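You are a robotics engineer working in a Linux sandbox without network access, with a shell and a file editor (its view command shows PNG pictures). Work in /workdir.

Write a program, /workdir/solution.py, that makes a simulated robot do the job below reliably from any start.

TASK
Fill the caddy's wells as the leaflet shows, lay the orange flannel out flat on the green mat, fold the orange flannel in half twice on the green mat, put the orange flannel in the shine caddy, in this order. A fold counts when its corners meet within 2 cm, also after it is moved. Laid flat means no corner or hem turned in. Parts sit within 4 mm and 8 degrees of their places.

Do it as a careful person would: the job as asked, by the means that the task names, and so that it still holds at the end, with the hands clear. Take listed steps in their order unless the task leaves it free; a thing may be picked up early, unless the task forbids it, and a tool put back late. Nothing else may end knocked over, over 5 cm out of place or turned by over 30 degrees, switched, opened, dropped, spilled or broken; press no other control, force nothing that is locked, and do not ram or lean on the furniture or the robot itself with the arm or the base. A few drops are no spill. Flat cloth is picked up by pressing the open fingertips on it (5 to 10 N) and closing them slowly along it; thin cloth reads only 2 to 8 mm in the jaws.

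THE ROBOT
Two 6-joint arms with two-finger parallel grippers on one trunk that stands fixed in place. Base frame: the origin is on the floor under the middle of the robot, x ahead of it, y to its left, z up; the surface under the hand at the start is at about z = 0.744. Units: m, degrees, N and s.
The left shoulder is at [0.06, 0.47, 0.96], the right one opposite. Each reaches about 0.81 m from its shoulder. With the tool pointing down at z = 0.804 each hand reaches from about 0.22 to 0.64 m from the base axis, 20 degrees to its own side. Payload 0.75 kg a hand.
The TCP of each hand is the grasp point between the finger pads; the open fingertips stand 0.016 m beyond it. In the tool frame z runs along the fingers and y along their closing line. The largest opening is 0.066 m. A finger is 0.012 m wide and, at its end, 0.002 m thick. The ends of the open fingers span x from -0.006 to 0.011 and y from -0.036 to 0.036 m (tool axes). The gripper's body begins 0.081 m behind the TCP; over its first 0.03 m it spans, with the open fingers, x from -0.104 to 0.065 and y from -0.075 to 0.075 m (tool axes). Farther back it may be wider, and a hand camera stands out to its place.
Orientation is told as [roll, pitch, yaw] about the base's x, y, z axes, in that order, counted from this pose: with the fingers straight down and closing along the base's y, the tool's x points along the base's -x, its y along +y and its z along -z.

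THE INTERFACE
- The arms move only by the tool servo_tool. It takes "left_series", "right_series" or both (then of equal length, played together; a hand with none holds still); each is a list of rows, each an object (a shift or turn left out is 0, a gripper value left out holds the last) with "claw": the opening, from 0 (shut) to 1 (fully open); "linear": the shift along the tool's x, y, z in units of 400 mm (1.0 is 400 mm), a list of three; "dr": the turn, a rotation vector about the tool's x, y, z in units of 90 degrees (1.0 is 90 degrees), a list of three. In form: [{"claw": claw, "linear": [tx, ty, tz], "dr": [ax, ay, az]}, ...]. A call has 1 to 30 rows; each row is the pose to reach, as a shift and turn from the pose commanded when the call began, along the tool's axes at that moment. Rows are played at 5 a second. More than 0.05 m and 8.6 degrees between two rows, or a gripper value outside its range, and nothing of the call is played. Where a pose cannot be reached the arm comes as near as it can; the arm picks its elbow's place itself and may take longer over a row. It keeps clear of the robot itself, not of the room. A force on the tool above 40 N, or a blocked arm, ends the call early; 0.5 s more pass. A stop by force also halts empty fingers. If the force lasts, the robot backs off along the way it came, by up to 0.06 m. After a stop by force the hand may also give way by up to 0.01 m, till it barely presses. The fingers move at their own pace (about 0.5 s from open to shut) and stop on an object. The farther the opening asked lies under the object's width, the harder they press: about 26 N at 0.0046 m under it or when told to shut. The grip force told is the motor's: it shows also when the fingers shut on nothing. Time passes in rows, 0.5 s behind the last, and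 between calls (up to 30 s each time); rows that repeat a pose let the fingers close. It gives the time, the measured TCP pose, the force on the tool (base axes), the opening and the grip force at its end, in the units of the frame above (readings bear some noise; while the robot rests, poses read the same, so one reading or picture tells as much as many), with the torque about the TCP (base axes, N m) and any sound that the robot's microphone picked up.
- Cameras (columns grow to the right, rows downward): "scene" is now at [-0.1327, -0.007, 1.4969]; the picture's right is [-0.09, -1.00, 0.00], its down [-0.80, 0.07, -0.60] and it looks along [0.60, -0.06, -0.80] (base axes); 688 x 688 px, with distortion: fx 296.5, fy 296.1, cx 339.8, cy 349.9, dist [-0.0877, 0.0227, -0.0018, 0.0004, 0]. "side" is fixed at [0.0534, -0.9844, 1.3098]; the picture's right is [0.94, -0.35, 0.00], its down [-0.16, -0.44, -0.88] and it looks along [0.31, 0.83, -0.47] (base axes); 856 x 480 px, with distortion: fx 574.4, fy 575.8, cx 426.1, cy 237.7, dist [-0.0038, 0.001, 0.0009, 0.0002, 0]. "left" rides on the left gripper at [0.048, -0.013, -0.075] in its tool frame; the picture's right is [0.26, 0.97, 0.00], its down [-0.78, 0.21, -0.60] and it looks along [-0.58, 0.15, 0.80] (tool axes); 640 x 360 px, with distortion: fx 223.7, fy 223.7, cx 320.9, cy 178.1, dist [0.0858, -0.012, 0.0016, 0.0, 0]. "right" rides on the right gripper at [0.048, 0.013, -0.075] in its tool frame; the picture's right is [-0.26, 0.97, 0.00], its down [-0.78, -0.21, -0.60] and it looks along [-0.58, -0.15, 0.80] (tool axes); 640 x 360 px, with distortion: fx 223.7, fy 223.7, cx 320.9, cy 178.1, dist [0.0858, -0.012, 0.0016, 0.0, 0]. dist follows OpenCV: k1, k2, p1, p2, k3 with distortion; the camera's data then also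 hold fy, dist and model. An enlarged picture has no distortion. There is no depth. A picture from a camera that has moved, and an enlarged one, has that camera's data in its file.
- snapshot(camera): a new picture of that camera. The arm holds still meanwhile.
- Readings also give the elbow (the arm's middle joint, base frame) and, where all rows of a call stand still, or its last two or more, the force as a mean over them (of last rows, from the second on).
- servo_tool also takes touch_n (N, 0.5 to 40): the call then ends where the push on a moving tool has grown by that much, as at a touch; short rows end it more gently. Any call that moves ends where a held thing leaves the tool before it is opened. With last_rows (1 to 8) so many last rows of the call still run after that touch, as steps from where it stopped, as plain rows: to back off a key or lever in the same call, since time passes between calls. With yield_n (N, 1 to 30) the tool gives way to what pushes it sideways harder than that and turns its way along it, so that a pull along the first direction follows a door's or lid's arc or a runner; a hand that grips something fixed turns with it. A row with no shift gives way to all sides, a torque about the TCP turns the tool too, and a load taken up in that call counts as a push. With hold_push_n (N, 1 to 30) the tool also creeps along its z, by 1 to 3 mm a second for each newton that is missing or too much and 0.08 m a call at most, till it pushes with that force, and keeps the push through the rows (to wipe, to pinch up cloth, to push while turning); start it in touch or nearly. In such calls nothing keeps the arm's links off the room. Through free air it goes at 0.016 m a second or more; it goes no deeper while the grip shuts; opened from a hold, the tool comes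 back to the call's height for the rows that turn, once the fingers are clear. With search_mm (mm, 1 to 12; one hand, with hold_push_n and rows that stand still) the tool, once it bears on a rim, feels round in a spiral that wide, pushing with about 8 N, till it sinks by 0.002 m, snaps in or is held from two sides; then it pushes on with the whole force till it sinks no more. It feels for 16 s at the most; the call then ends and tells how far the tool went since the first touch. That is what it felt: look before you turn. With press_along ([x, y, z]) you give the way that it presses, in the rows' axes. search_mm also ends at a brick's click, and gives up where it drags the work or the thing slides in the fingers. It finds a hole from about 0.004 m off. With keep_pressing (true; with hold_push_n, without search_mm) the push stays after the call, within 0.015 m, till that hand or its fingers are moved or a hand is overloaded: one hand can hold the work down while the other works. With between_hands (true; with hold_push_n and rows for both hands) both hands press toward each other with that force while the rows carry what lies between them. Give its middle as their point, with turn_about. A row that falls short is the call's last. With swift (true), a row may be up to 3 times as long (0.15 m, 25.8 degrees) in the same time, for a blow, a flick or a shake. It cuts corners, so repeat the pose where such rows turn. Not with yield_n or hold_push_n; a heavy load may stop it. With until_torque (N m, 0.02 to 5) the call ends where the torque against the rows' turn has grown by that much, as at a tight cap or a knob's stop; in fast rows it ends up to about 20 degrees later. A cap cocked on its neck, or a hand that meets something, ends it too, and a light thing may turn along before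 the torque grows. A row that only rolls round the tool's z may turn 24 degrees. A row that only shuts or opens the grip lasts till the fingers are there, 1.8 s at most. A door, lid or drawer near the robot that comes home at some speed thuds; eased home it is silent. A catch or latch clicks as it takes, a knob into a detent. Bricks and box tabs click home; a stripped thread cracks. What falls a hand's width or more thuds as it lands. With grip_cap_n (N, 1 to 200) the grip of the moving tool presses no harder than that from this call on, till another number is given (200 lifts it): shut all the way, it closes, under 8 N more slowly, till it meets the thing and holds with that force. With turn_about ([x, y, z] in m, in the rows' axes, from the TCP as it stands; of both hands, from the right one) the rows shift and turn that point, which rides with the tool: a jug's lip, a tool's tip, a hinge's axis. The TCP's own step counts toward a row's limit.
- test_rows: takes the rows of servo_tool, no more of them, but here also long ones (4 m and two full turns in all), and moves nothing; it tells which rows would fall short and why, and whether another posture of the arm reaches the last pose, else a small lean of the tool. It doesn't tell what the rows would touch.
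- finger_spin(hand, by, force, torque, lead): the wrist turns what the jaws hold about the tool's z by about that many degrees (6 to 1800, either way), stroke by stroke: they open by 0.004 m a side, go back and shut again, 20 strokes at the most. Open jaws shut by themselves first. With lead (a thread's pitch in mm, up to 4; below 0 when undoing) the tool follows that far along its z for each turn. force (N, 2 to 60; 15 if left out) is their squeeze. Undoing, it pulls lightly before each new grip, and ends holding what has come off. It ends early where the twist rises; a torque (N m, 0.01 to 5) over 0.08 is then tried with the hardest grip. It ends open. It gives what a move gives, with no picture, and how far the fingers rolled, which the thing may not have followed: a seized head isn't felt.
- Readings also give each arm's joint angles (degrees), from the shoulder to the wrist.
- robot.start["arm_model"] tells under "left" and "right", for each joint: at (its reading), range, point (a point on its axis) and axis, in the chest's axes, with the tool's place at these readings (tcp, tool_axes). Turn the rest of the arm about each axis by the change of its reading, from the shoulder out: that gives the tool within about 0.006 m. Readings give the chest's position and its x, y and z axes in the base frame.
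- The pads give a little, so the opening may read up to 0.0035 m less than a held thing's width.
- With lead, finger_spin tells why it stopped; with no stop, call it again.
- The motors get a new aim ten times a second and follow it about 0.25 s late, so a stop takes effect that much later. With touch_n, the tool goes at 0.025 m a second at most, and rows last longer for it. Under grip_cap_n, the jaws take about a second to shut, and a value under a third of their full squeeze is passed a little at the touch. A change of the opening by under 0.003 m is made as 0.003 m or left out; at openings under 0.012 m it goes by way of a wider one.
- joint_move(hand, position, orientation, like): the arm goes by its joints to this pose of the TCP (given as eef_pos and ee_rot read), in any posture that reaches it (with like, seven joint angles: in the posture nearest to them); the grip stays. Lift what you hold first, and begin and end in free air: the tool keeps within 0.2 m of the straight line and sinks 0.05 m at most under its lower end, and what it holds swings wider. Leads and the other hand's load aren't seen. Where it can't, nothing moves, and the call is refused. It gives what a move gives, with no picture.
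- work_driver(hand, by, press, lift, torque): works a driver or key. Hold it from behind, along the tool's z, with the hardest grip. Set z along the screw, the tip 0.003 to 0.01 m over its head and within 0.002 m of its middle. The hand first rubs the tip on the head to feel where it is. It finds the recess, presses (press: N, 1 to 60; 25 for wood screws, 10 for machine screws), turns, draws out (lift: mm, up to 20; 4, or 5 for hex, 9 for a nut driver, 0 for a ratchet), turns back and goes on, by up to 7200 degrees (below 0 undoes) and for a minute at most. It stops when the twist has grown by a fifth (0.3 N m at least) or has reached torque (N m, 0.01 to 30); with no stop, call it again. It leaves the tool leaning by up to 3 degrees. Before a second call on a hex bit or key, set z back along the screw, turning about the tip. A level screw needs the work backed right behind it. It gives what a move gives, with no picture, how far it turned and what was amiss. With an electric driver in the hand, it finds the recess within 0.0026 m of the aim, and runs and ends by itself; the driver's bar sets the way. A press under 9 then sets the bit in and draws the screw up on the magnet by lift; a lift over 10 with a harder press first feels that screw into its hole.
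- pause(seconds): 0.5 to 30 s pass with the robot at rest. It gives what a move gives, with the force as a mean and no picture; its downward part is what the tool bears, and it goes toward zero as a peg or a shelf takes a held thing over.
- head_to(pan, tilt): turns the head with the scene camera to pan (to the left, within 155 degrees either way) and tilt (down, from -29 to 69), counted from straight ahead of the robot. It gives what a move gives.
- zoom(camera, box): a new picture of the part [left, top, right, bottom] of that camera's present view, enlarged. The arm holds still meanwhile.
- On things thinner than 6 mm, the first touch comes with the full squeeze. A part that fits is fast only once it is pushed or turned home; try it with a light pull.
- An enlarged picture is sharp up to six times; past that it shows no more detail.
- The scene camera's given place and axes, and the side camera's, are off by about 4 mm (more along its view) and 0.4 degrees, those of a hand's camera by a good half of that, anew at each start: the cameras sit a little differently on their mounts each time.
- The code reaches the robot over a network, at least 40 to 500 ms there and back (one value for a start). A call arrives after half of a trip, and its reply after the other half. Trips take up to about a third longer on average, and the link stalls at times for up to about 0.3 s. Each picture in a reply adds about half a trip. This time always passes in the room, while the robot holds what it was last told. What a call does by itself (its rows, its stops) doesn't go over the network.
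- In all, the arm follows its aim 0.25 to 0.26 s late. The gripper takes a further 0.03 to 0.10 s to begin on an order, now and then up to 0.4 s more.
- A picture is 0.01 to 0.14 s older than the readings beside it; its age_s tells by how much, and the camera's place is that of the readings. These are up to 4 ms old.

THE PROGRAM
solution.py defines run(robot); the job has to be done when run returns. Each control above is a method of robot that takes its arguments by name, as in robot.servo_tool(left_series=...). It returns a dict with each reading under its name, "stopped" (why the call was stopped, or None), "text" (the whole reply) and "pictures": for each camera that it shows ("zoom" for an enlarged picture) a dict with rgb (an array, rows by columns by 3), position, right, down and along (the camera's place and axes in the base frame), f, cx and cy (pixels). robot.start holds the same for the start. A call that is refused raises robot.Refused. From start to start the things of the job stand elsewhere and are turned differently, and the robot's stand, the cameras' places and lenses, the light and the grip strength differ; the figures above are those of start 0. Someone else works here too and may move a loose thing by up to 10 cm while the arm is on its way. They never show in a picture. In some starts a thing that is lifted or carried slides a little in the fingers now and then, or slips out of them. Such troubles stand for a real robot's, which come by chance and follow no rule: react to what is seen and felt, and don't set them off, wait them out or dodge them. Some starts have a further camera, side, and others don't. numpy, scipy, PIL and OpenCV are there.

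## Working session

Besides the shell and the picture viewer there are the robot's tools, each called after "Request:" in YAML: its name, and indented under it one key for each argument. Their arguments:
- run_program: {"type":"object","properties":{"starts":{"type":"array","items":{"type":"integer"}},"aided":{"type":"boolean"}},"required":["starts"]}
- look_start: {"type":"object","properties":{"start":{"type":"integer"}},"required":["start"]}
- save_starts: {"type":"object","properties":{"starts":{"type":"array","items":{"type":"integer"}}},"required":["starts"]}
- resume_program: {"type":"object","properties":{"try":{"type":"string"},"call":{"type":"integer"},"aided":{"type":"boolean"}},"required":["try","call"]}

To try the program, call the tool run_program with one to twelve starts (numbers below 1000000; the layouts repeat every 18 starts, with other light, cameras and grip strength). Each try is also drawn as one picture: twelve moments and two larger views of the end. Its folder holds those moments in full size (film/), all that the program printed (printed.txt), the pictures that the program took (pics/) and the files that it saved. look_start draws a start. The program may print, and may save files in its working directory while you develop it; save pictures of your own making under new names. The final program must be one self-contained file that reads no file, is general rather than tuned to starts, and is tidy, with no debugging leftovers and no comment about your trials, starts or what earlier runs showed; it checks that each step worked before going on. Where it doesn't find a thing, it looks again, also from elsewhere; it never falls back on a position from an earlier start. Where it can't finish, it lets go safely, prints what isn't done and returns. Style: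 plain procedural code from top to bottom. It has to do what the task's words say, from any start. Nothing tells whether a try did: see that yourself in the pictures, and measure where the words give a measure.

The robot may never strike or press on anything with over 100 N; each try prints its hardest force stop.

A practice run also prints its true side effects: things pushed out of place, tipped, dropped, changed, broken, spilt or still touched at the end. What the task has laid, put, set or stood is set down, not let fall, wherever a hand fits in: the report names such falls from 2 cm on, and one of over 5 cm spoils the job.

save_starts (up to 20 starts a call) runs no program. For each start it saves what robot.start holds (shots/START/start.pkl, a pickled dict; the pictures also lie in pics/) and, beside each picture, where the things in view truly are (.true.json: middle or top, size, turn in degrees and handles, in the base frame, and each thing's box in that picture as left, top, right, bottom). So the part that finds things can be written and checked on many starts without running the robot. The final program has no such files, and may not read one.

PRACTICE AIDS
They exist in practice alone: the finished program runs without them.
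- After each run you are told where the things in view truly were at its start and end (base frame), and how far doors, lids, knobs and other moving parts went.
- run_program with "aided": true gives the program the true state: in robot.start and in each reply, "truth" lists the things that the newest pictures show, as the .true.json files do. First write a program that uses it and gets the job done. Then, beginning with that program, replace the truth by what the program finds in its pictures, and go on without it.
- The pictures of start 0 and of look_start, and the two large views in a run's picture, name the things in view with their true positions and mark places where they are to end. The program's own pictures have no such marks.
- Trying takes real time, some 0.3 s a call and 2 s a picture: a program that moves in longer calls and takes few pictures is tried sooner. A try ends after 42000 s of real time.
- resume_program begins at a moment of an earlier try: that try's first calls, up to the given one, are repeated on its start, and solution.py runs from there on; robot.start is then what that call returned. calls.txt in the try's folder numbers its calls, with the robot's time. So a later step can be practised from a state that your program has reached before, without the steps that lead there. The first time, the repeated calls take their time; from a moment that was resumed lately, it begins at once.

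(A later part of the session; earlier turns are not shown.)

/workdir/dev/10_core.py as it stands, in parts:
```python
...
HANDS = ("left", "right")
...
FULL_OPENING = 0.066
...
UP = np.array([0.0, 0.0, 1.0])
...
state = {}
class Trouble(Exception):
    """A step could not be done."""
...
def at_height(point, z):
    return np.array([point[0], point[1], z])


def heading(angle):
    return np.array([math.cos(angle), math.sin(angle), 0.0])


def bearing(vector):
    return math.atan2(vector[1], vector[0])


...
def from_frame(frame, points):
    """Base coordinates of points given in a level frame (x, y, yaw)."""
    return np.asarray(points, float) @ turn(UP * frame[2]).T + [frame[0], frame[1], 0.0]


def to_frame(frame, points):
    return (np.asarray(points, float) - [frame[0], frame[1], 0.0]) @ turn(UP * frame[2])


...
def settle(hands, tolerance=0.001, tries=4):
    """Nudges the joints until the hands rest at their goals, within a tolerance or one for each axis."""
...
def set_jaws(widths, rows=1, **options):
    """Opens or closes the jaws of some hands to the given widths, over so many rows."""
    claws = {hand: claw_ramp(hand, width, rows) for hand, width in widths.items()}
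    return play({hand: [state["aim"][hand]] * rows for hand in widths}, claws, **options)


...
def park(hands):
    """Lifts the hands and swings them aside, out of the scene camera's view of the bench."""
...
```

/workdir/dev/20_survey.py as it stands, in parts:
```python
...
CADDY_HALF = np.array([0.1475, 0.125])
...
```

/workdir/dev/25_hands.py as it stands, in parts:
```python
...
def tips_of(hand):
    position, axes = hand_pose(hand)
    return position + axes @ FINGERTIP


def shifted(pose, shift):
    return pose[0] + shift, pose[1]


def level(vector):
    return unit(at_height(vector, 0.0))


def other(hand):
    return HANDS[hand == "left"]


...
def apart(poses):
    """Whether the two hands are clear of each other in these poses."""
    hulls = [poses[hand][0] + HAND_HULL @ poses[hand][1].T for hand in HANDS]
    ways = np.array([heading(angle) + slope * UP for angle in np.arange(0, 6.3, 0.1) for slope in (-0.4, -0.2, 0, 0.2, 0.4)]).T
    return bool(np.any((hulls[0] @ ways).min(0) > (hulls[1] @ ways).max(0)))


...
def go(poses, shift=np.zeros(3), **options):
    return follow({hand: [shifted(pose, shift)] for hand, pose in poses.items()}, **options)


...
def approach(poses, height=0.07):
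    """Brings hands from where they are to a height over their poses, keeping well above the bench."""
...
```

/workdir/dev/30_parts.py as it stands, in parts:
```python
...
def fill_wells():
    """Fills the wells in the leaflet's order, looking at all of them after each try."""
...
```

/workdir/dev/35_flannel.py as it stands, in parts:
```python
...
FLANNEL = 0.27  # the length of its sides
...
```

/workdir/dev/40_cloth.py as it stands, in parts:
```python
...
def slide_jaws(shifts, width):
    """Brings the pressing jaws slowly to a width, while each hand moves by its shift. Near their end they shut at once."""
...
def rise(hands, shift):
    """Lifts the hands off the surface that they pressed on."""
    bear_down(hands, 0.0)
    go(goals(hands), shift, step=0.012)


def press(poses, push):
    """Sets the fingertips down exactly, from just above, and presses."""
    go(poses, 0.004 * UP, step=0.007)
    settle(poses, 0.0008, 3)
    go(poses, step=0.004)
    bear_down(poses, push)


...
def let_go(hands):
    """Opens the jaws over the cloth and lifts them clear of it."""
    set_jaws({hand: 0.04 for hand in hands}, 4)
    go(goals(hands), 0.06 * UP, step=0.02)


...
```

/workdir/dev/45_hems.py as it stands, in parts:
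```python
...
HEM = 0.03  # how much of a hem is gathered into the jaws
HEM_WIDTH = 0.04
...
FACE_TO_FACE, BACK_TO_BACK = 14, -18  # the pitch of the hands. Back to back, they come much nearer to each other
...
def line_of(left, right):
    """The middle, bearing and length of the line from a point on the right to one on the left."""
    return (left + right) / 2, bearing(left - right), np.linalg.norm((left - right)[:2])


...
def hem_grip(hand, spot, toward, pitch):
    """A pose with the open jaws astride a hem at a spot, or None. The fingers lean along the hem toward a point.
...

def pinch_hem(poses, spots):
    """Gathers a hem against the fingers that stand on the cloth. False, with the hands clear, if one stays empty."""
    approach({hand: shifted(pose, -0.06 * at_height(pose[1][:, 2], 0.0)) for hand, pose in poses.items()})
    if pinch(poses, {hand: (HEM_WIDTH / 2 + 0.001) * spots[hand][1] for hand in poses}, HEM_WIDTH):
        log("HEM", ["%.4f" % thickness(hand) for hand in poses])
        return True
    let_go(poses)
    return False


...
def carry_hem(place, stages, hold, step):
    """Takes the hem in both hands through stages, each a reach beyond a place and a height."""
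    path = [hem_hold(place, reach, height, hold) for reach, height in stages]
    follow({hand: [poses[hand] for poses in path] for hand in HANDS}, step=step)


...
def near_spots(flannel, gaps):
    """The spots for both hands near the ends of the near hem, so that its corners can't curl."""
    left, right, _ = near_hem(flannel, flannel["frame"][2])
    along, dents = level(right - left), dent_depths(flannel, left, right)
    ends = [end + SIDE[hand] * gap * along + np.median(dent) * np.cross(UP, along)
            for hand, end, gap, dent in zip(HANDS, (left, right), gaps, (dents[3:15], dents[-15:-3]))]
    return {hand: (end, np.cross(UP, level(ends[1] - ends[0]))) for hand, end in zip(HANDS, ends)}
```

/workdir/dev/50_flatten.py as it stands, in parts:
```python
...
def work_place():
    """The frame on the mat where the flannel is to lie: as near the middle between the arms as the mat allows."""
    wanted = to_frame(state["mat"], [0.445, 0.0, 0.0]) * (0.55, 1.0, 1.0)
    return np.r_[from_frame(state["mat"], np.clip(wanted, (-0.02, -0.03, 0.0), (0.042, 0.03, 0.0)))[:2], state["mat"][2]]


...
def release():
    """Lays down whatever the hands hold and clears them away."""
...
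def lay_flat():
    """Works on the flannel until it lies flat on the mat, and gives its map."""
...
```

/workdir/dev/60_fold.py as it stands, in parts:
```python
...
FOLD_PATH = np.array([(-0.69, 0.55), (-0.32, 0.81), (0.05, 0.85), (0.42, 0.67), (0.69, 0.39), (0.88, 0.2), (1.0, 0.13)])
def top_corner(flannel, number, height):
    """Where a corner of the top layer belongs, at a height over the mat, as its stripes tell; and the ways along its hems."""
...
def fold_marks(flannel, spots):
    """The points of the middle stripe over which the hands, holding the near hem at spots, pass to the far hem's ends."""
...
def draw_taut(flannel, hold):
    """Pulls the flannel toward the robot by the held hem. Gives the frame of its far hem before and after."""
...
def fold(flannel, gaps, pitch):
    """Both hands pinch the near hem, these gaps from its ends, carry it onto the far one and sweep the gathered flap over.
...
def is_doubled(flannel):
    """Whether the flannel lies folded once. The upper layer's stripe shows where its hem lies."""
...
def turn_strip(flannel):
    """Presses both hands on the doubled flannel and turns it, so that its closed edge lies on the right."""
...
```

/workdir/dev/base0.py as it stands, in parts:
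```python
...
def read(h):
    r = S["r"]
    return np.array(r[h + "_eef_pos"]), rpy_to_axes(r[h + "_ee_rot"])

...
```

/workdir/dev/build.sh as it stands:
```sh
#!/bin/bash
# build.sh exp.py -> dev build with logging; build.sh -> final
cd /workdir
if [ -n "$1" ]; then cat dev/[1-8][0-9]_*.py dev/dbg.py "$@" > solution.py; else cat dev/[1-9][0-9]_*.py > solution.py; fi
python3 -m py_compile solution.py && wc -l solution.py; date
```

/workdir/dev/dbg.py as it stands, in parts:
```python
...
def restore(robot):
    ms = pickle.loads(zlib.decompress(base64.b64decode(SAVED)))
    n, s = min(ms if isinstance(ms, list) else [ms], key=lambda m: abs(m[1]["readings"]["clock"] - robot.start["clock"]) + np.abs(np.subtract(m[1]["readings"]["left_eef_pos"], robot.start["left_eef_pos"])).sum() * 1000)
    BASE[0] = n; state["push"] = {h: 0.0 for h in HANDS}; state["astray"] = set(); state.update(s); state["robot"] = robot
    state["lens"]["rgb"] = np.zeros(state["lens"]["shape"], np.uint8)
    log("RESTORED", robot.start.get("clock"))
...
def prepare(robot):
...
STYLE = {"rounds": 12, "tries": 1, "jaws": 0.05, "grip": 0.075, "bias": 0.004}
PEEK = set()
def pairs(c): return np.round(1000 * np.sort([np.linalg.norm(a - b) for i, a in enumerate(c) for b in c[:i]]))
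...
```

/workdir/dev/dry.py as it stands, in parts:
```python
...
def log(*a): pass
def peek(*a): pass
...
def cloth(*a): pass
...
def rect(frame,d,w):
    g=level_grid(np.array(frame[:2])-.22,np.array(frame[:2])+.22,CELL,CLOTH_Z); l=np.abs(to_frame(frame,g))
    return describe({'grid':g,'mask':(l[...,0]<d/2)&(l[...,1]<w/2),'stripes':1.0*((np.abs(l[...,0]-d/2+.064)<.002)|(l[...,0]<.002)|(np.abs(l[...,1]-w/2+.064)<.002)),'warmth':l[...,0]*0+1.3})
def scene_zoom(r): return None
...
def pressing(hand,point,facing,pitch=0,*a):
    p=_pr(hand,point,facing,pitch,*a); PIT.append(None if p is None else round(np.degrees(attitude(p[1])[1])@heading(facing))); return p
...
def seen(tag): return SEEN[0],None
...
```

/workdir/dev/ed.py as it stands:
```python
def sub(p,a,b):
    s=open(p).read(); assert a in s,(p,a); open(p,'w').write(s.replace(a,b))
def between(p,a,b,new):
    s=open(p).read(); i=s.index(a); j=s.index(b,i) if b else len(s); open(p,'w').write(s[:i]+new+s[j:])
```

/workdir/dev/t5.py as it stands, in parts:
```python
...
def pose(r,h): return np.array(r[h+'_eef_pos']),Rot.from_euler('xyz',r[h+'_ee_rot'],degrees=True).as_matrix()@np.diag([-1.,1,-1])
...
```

```bash
cd /workdir && cp dev/60_fold.py dev/old_fold16.py && python3 - <<'EOF'
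exec(open('dev/ed.py').read())
p='dev/45_hems.py'
between(p,'def hem_grip(hand','def pinch_hem','''def hem_grip(hand, spot, toward, pitch, roll=0.0, depth=HEM - HEM_WIDTH / 2):
    """A pose with the jaws across a hem, their middle so deep inside a spot, or None. With a roll, the outer finger bears.

    The fingers lean along the hem toward a point. With a pitch below zero, the hand has its back to that point."""
    point, inward = spot
    inside, along = point + depth * inward, np.cross(inward, UP)
    if np.all(np.abs(to_frame(state["caddy"], inside)[:2]) < CADDY_HALF + 0.025):
        return None
    facing = bearing(along if (along @ (toward - point) > 0) == (pitch >= 0) else -along)
    return pressing(hand, inside, facing, pitch, roll * inward)


def hem_grips(spots, least=FACE_TO_FACE, **options):
    """Poses of both hands at two spots of a hem, or None if they have no room there."""
    for pitch in least + np.sign(least) * np.array([0, 8, 16]):
        poses = {hand: hem_grip(hand, spots[hand], spots[other(hand)][0], pitch, **options) for hand in HANDS}
        if None in poses.values():
            break
        if apart(poses):
            return poses
    return None


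''')
p='dev/60_fold.py'
between(p,'def fold(flannel','def is_doubled','''def fold(flannel, gaps, pitch, roll):
    """Both hands pinch the near hem, these gaps from its ends, and carry it onto the far one.

    Each goes as far beyond the middle stripe as it truly holds the cloth before it."""
    spots = near_spots(flannel, gaps)
    poses, hold = hem_grips(spots, pitch, roll=roll), (line_of(spots["left"][0], spots["right"][0])[2], pitch)
    if poses is None:
        raise Trouble("the flannel's hem is out of reach")
    if pinch_hem(poses, spots):
        before, after = draw_taut(flannel, hold)
        marks = from_frame(after, to_frame(before, fold_marks(flannel, spots)))
        way = np.cross(level(marks[0] - marks[1]), UP)
        lengths = np.clip([(mark - tips_of(hand)) @ way + 0.002 for hand, mark in zip(HANDS, marks)], 0.08, 0.125)
        middle, across, _ = line_of(*marks + lengths[:, None] * way)
        line = np.r_[(middle - lengths.mean() * heading(across - math.pi / 2))[:2], across - math.pi / 2]
        log("FOLD LINE", line, "lengths", np.round(1000 * lengths))
        carry_hem(line, lengths.mean() * FOLD_PATH, hold, 0.015)
        settle(HANDS, 0.0015, 2)
        peek(HANDS, "laid")
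        let_go(HANDS)


def first_fold(flannel):
    fold(flannel, (0.012, 0.012), FACE_TO_FACE, 0.0)


def second_fold(flannel):
    """The left hand keeps so near the closed edge that it stands on both layers, whichever of them is the wider."""
    fold(flannel, (flannel["sides"][2] - 0.113, 0.014), BACK_TO_BACK, 3.5)


def iron_hem(flannel, pitch, height):
    """At each end of the top layer's far hem, one finger holds the cloth down while the other strokes the hem out.

    Then they raise a low ridge behind the hem and open it again, so that the hem stays down."""
    left, right = (top_corner(flannel, number, height)[0] for number in (0, 3))
    along = level(right - left)
    inward = np.cross(along, UP)
    spots = {"left": (left + 0.016 * along, inward), "right": (right - 0.016 * along, inward)}
    strokes, crimps = hem_grips(spots, pitch, roll=-2.5, depth=FULL_OPENING / 2), hem_grips(spots, pitch, depth=0.023)
    if strokes is None or crimps is None:
        raise Trouble("the flannel's hem is out of reach")
    strokes = {hand: shifted(pose, FULL_OPENING / 2 * inward) for hand, pose in strokes.items()}
    approach(strokes)
    go(strokes, 0.03 * UP, step=0.02, jaws=0.0)
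    press(strokes, 6.0)
    slide_jaws({hand: -FULL_OPENING / 2 * inward for hand in HANDS}, FULL_OPENING)
    peek(HANDS, "swept")
    rise(HANDS, 0.035 * UP)
    go(crimps, 0.035 * UP, step=0.02, jaws=0.038)
    peek(HANDS, "opened")
    press(crimps, 8.0)
    set_jaws({hand: 0.022 for hand in HANDS}, 6)
    set_jaws({hand: 0.044 for hand in HANDS}, 8)
    rise(HANDS, 0.06 * UP)


''')
EOF
cat > dev/e54.py <<'EOF'

def after(tag):
    release()
    return seen("look " + tag)[0]

def folds(f):
    PEEK.update(["laid", "opened"])
    for _ in range(3):
        first_fold(f)
        f = after("first_fold")
        if f["area"] < 0.8 * FLANNEL ** 2: break
    is_doubled(f)
    iron_hem(f, FACE_TO_FACE, 0.003)
    f = after("ironed fold")
    is_doubled(f)
    turn_strip(f)
    f = after("drawn fold")
    for _ in range(3):
        second_fold(f)
        f = after("second_fold")
        if f["area"] < 0.42 * FLANNEL ** 2: break
    iron_hem(f, BACK_TO_BACK, 0.007)
    f = after("crimped fold")
    log("PAIRS", pairs(cloth("end")))

@guarded
def run(robot):
    if "SAVED" in globals():
        restore(robot)
    else:
        prepare(robot)
        fill_wells()
        park(HANDS)
    STYLE["rounds"] = 7
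    folds(lay_flat())
EOF
grep -n "hem_grip" dev/[1-9]*.py | grep -v "def "; cat dev/dry.py | head -60
```

```text
dev/45_hems.py:41:        poses = {hand: hem_grip(hand, spots[hand], spots[other(hand)][0], pitch, **options) for hand in HANDS}
dev/50_flatten.py:87:        pose = hem_grip(hand, spot, point + SIDE[hand] * np.cross(inward, UP), 0)
dev/50_flatten.py:114:        poses = hem_grips(spots) if spots["left"][0][1] > spots["right"][0][1] - 0.05 else None
dev/60_fold.py:62:    poses, hold = hem_grips(spots, pitch, roll=roll), (line_of(spots["left"][0], spots["right"][0])[2], pitch)
dev/60_fold.py:96:    strokes, crimps = hem_grips(spots, pitch, roll=-2.5, depth=FULL_OPENING / 2), hem_grips(spots, pitch, depth=0.023)
# kinematic dry run of the cloth steps on all mats
exec(open('/workdir/dev/load.py').read())
exec([l for l in open('/workdir/dev/dbg.py') if l.startswith('STYLE')][0])
def log(*a): pass
def peek(*a): pass
def show(*a): pass
def mark(*a): pass
def cloth(*a): pass
def hand_view(*a): pass
def cloth_now(): return np.zeros((4,3))
TRACE=[]; W={h:0.066 for h in HANDS}; CLASH=[]
def play(aims, claws=None, **o):
    for h,p in aims.items():
        for pose in p: TRACE.append((h,joints_of(h,*pose),pose))
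        state['aim'][h]=p[-1]
        if claws and h in claws: W[h]=max(claws[h][-1]*FULL_OPENING,0.003)
    CLASH.append(not apart(state['goal']))
    return {'stopped':None}
def hand_pose(h): return state['goal'][h]
def opening(h): return W[h]
def thickness(h): return 0.0036
def reset_aim(h): pass
def take_stock(h): pass
def covered(p): return 0
def shortfall(*a): return 0.015
def find_caddy(w): pass
_carrying=carrying; SHORT=[]
def carrying(hand, point, *a, **k):
    p=_carrying(hand, point, *a, **k); SHORT.append(np.linalg.norm(p[0]+p[1]@FINGERTIP-point)); return p
def setup(n, seed=0):
    t=truth_of(n); m=t['green mat']['top']; rng=np.random.default_rng(seed)
    state.update(mat=np.array([m[0],m[1],0.0]),caddy=np.array([m[0]-.01,m[1]-.325,0.0]),errors={h:np.r_[rng.normal(0,.03,6)*(seed>0),np.zeros(24)] for h in HANDS},trim={h:np.zeros(6) for h in HANDS},going={h:np.zeros(6) for h in HANDS},goal={},aim={},slant={h:0. for h in HANDS},push={h:0. for h in HANDS},astray=set())
    for h in HANDS:
        W[h]=0.066
        f=math.radians(35)*SIDE[h]; state['goal'][h]=state['aim'][h]=(at_height(SHOULDER[h]+.27*heading(f),1.06),tool_axes(f))
def report(tag):
    out=''
    for h in HANDS:
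        q=np.degrees([x[1] for x in TRACE if x[0]==h])
        if len(q): out+=' %s q2<%3.0f q4 %4.0f..%3.0f q5 %3.0f..%3.0f q6 %4.0f..%3.0f j%3.0f x%.3f'%(h[0],q[:,1].max(),q[:,3].min(),q[:,3].max(),q[:,4].min(),q[:,4].max(),q[:,5].min(),q[:,5].max(),np.abs(np.diff(q,axis=0)).max(),min(x[2][0][0] for x in TRACE if x[0]==h))
    print(tag,out,'short %.0f'%(1000*max(SHORT,default=0)),'clash',sum(CLASH)); TRACE.clear(); SHORT.clear(); CLASH.clear()
def rect(frame,d,w):
    g=level_grid(np.array(frame[:2])-.22,np.array(frame[:2])+.22,CELL,CLOTH_Z); l=np.abs(to_frame(frame,g))
    return describe({'grid':g,'mask':(l[...,0]<d/2)&(l[...,1]<w/2),'stripes':1.0*((np.abs(l[...,0]-d/2+.064)<.002)|(l[...,0]<.002)|(np.abs(l[...,1]-w/2+.064)<.002)),'warmth':l[...,0]*0+1.3})
def scene_zoom(r): return None
VIEWS=[[0,{}]]
def map_flannel(v,lo,hi): return rect(((lo[0]+hi[0])/2-.03+.06,(lo[1]+hi[1])/2,0),.12,.27) if hi[0]-lo[0]>.19 else None
_pr=pressing; PIT=[]
def pressing(hand,point,facing,pitch=0,*a):
    p=_pr(hand,point,facing,pitch,*a); PIT.append(None if p is None else round(np.degrees(attitude(p[1])[1])@heading(facing))); return p
def quarter():
    x,y,yaw=fold_place(); return rect((x+.0675,y+.0675,yaw),.135,.135)
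SEEN=[None]
def seen(tag): return SEEN[0],None
MATS=(0,1,5,14,16)
if __name__=='__main__':
  for name in sys.argv[2:]:
    for n in MATS:
        setup(n,int(sys.argv[1]))
        try:
```

```bash
cd /workdir && python3 - <<'EOF'
exec(open('dev/ed.py').read())
p='dev/45_hems.py'
sub(p,'''def pinch_hem(poses, spots):
    """Gathers a hem against the fingers that stand on the cloth. False, with the hands clear, if one stays empty."""
    approach({hand: shifted(pose, -0.06 * at_height(pose[1][:, 2], 0.0)) for hand, pose in poses.items()})
''','''def come_over(poses):
    """Brings leaning hands over their poses from the side of their wrists, so that they keep clear of each other."""
    approach({hand: shifted(pose, -0.06 * at_height(pose[1][:, 2], 0.0)) for hand, pose in poses.items()})


def pinch_hem(poses, spots):
    """Gathers a hem against the fingers that stand on the cloth. False, with the hands clear, if one stays empty."""
    come_over(poses)
''')
sub('dev/60_fold.py','    approach(strokes)\n','    come_over(strokes)\n')
EOF
sed -n '60,90p' dev/dry.py
```

```text
        try:
            if name=='f1': first_fold(rect(work_place(),.27,.27))
            if name=='turn': print(turn_over(rect((.45,.1,.3),.15,.2),np.linspace([.36,.14+lane()[1],CLOTH_Z],[.34,-.1+lane()[1],CLOTH_Z],240)),end=' '); release()
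            if name=='far': print(turn_over(rect((.45,.1,.3),.15,.2),np.linspace([.49,-.1,CLOTH_Z],[.5,.16,CLOTH_Z],260)),end=' '); release()
            if name=='side': print(turn_over(rect((.45,.1,.3),.15,.2),np.linspace([.51,.1,CLOTH_Z],[.3,.03,CLOTH_Z],230)),end=' '); release()
            if name=='side2': print(turn_over(rect((.45,.1,.3),.15,.2),np.linspace([.3,-.03,CLOTH_Z],[.51,0,CLOTH_Z],230)),end=' '); release()
            if name=='draw': print(draw(np.linspace([.46,.38,CLOTH_Z],[.58,.2,CLOTH_Z],220)),end=' '); release()
            if name=='hang': hang_out(rect((.45,.1,.3),.15,.2)); release()
            if name=='slide': print(slide_flannel(rect(work_place()-[.025,0,0],.27,.27),work_place()),end=' ')
            if name=='tw': x,y,yaw=work_place(); turn_strip(rect((x+.0675,y,yaw),.135,.27))
            sp=on_mat([0.425, 0.0, 0.0], (FLANNEL / 2, FLANNEL / 4))
            if name=='f2': second_fold(rect((*sp,0),.27,.14))
            if name=='tp': turn_packet(rect((sp[0]+.0675,sp[1],0),.135,.135))
            pk=rect((*on_mat([0.38, -0.08, 0.0], (0.095, 0.095)),0),.135,.135)
            if name=='stow': press_corners(pk); stow(pk)
            park(HANDS)
        except Exception as e:
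            import traceback; print('ERR',traceback.format_exc()[-300:])
        report('%s %2d %s'%(name,n,PIT[-4:])); PIT.clear()
```

```bash
cd /workdir && python3 - <<'EOF'
exec(open('dev/ed.py').read())
sub('dev/dry.py',"            if name=='tp':","""            xf=min(.52,state['mat'][0]+.155)
            if name=='i1': iron_hem(rect((xf-.0675,work_place()[1],0),.135,.27),FACE_TO_FACE,.003)
            if name=='i2': iron_hem(rect((xf-.0675,sp[1],0),.135,.135),BACK_TO_BACK,.007)
            if name=='tp':""")
sub('dev/dry.py',"def scene_zoom(r): return None","def scene_zoom(r): return None\nstate['lens']={'position':np.array([-.13,0,1.5])}")
EOF
python3 dev/dry.py 1 i1 i2 f2 2>&1 | cut -c1-200; python3 dev/dry.py 3 i1 i2 2>&1 | cut -c1-200; dev/build.sh dev/_cache.py dev/e54.py
```

```text
i1  0 [14, 14, 18, 14]  l q2< 74 q4  -13..  2 q5  52.. 88 q6   -1.. 53 j 12 x0.279 r q2< 51 q4   -1.. 19 q5  36.. 89 q6  -78.. -1 j  8 x0.280 short 0 clash 0
i1  1 [14, 14, 18, 14]  l q2< 74 q4  -13..  2 q5  52.. 88 q6   -1.. 53 j 12 x0.279 r q2< 51 q4   -1.. 19 q5  36.. 89 q6  -78.. -1 j  8 x0.280 short 0 clash 0
i1  5 [14, 14, 14, 14]  l q2< 56 q4  -14..  2 q5  38.. 88 q6   -1.. 67 j  7 x0.279 r q2< 64 q4   -1.. 13 q5  45.. 89 q6  -60.. -1 j  7 x0.280 short 0 clash 0
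i1 14 [14, 14, 14, 14]  l q2< 53 q4  -14..  2 q5  35.. 88 q6   -1.. 67 j  8 x0.279 r q2< 61 q4   -1.. 13 q5  42.. 89 q6  -59.. -1 j  6 x0.280 short 0 clash 0
i1 16 [14, 14, 14, 14]  l q2< 60 q4  -12..  2 q5  40.. 88 q6   -1.. 62 j  7 x0.279 r q2< 60 q4   -1.. 14 q5  42.. 89 q6  -64.. -1 j  7 x0.280 short 0 clash 0
i2  0 [-18, -18, -18, -18]  l q2< 70 q4  -14..  2 q5  45.. 88 q6 -129.. -0 j  8 x0.279 r q2< 63 q4   -1.. 18 q5  41.. 89 q6   -1..121 j  8 x0.280 short 0 clash 0
i2  1 [-18, -18, -18, -18]  l q2< 70 q4  -14..  2 q5  45.. 88 q6 -129.. -0 j  8 x0.279 r q2< 63 q4   -1.. 18 q5  41.. 89 q6   -1..121 j  8 x0.280 short 0 clash 0
i2  5 [-18, -18, -18, -18]  l q2< 66 q4  -15..  2 q5  42.. 88 q6 -126.. -0 j  9 x0.279 r q2< 66 q4   -1.. 17 q5  43.. 89 q6   -1..124 j  9 x0.280 short 0 clash 0
i2 14 [-18, -18, -18, -18]  l q2< 63 q4  -15..  2 q5  39.. 88 q6 -127.. -0 j  9 x0.279 r q2< 63 q4   -1.. 17 q5  41.. 89 q6   -1..125 j  9 x0.280 short 0 clash 0
i2 16 [-18, -18, -18, -18]  l q2< 66 q4  -15..  2 q5  42.. 88 q6 -126.. -0 j  9 x0.279 r q2< 66 q4   -1.. 17 q5  43.. 89 q6   -1..124 j  9 x0.280 short 0 clash 0
f2  0 [-18, -18]  l q2< 69 q4  -15..  2 q5  27.. 88 q6 -142.. -0 j  9 x0.279 r q2< 60 q4   -1.. 21 q5  23.. 89 q6   -1..131 j  8 x0.274 short 0 clash 0
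f2  1 [-18, -18]  l q2< 69 q4  -15..  2 q5  30.. 88 q6 -138.. -0 j  8 x0.279 r q2< 60 q4   -1.. 21 q5  26.. 89 q6   -1..128 j  8 x0.274 short 0 clash 0
f2  5 [-18, -18]  l q2< 65 q4  -17..  2 q5  25.. 88 q6 -139.. -0 j 10 x0.279 r q2< 63 q4   -1.. 19 q5  25.. 89 q6   -1..135 j 10 x0.274 short 0 clash 0
f2 14 [-18, -18]  l q2< 62 q4  -17..  2 q5  21.. 88 q6 -144.. -0 j 10 x0.264 r q2< 61 q4   -1.. 19 q5  21.. 89 q6   -1..141 j 10 x0.254 short 0 clash 0
f2 16 [-18, -18]  l q2< 65 q4  -17..  2 q5  28.. 88 q6 -135.. -0 j  9 x0.279 r q2< 63 q4   -1.. 19 q5  28.. 89 q6   -1..132 j  9 x0.274 short 0 clash 0
i1  0 [20, 14, 26, 14]  l q2< 75 q4  -24..  1 q5  47.. 90 q6   -0.. 63 j  9 x0.291 r q2< 53 q4   -6.. 14 q5  36.. 89 q6  -77..  1 j  8 x0.273 short 0 clash 0
i1  1 [20, 14, 26, 14]  l q2< 75 q4  -24..  1 q5  47.. 90 q6   -0.. 63 j  9 x0.291 r q2< 53 q4   -6.. 14 q5  36.. 89 q6  -77..  1 j  8 x0.273 short 0 clash 0
i1  5 [14, 14, 14, 14]  l q2< 62 q4  -15..  1 q5  40.. 90 q6   -0.. 68 j  7 x0.291 r q2< 65 q4   -6..  8 q5  45.. 89 q6  -58..  1 j  7 x0.273 short 0 clash 0
i1 14 [14, 14, 14, 14]  l q2< 59 q4  -15..  1 q5  38.. 90 q6   -0.. 68 j  8 x0.291 r q2< 62 q4   -6..  8 q5  42.. 89 q6  -58..  1 j  6 x0.273 short 0 clash 0
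i1 16 [14, 14, 14, 14]  l q2< 65 q4  -14..  1 q5  43.. 90 q6   -0.. 63 j  7 x0.291 r q2< 61 q4   -6..  9 q5  42.. 89 q6  -63..  1 j  7 x0.273 short 0 clash 0
i2  0 [-18, -18, -20, -18]  l q2< 75 q4  -17..  1 q5  47.. 90 q6 -128..  1 j  8 x0.291 r q2< 64 q4   -6.. 13 q5  41.. 89 q6    0..122 j  8 x0.273 short 0 clash 0
i2  1 [-18, -18, -20, -18]  l q2< 75 q4  -17..  1 q5  47.. 90 q6 -128..  1 j  8 x0.291 r q2< 64 q4   -6.. 13 q5  41.. 89 q6    0..122 j  8 x0.273 short 0 clash 0
i2  5 [-18, -18, -18, -18]  l q2< 72 q4  -16..  1 q5  44.. 90 q6 -125..  1 j  9 x0.291 r q2< 68 q4   -6.. 11 q5  43.. 89 q6    0..126 j  9 x0.273 short 0 clash 0
i2 14 [-18, -18, -18, -18]  l q2< 69 q4  -17..  1 q5  42.. 90 q6 -126..  1 j  9 x0.291 r q2< 65 q4   -6.. 12 q5  40.. 89 q6    0..126 j  9 x0.273 short 0 clash 0
i2 16 [-18, -18, -18, -18]  l q2< 72 q4  -16..  1 q5  44.. 90 q6 -125..  1 j  9 x0.291 r q2< 68 q4   -6.. 11 q5  43.. 89 q6    0..126 j  9 x0.273 short 0 clash 0
2508 solution.py
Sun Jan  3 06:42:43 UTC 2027
```

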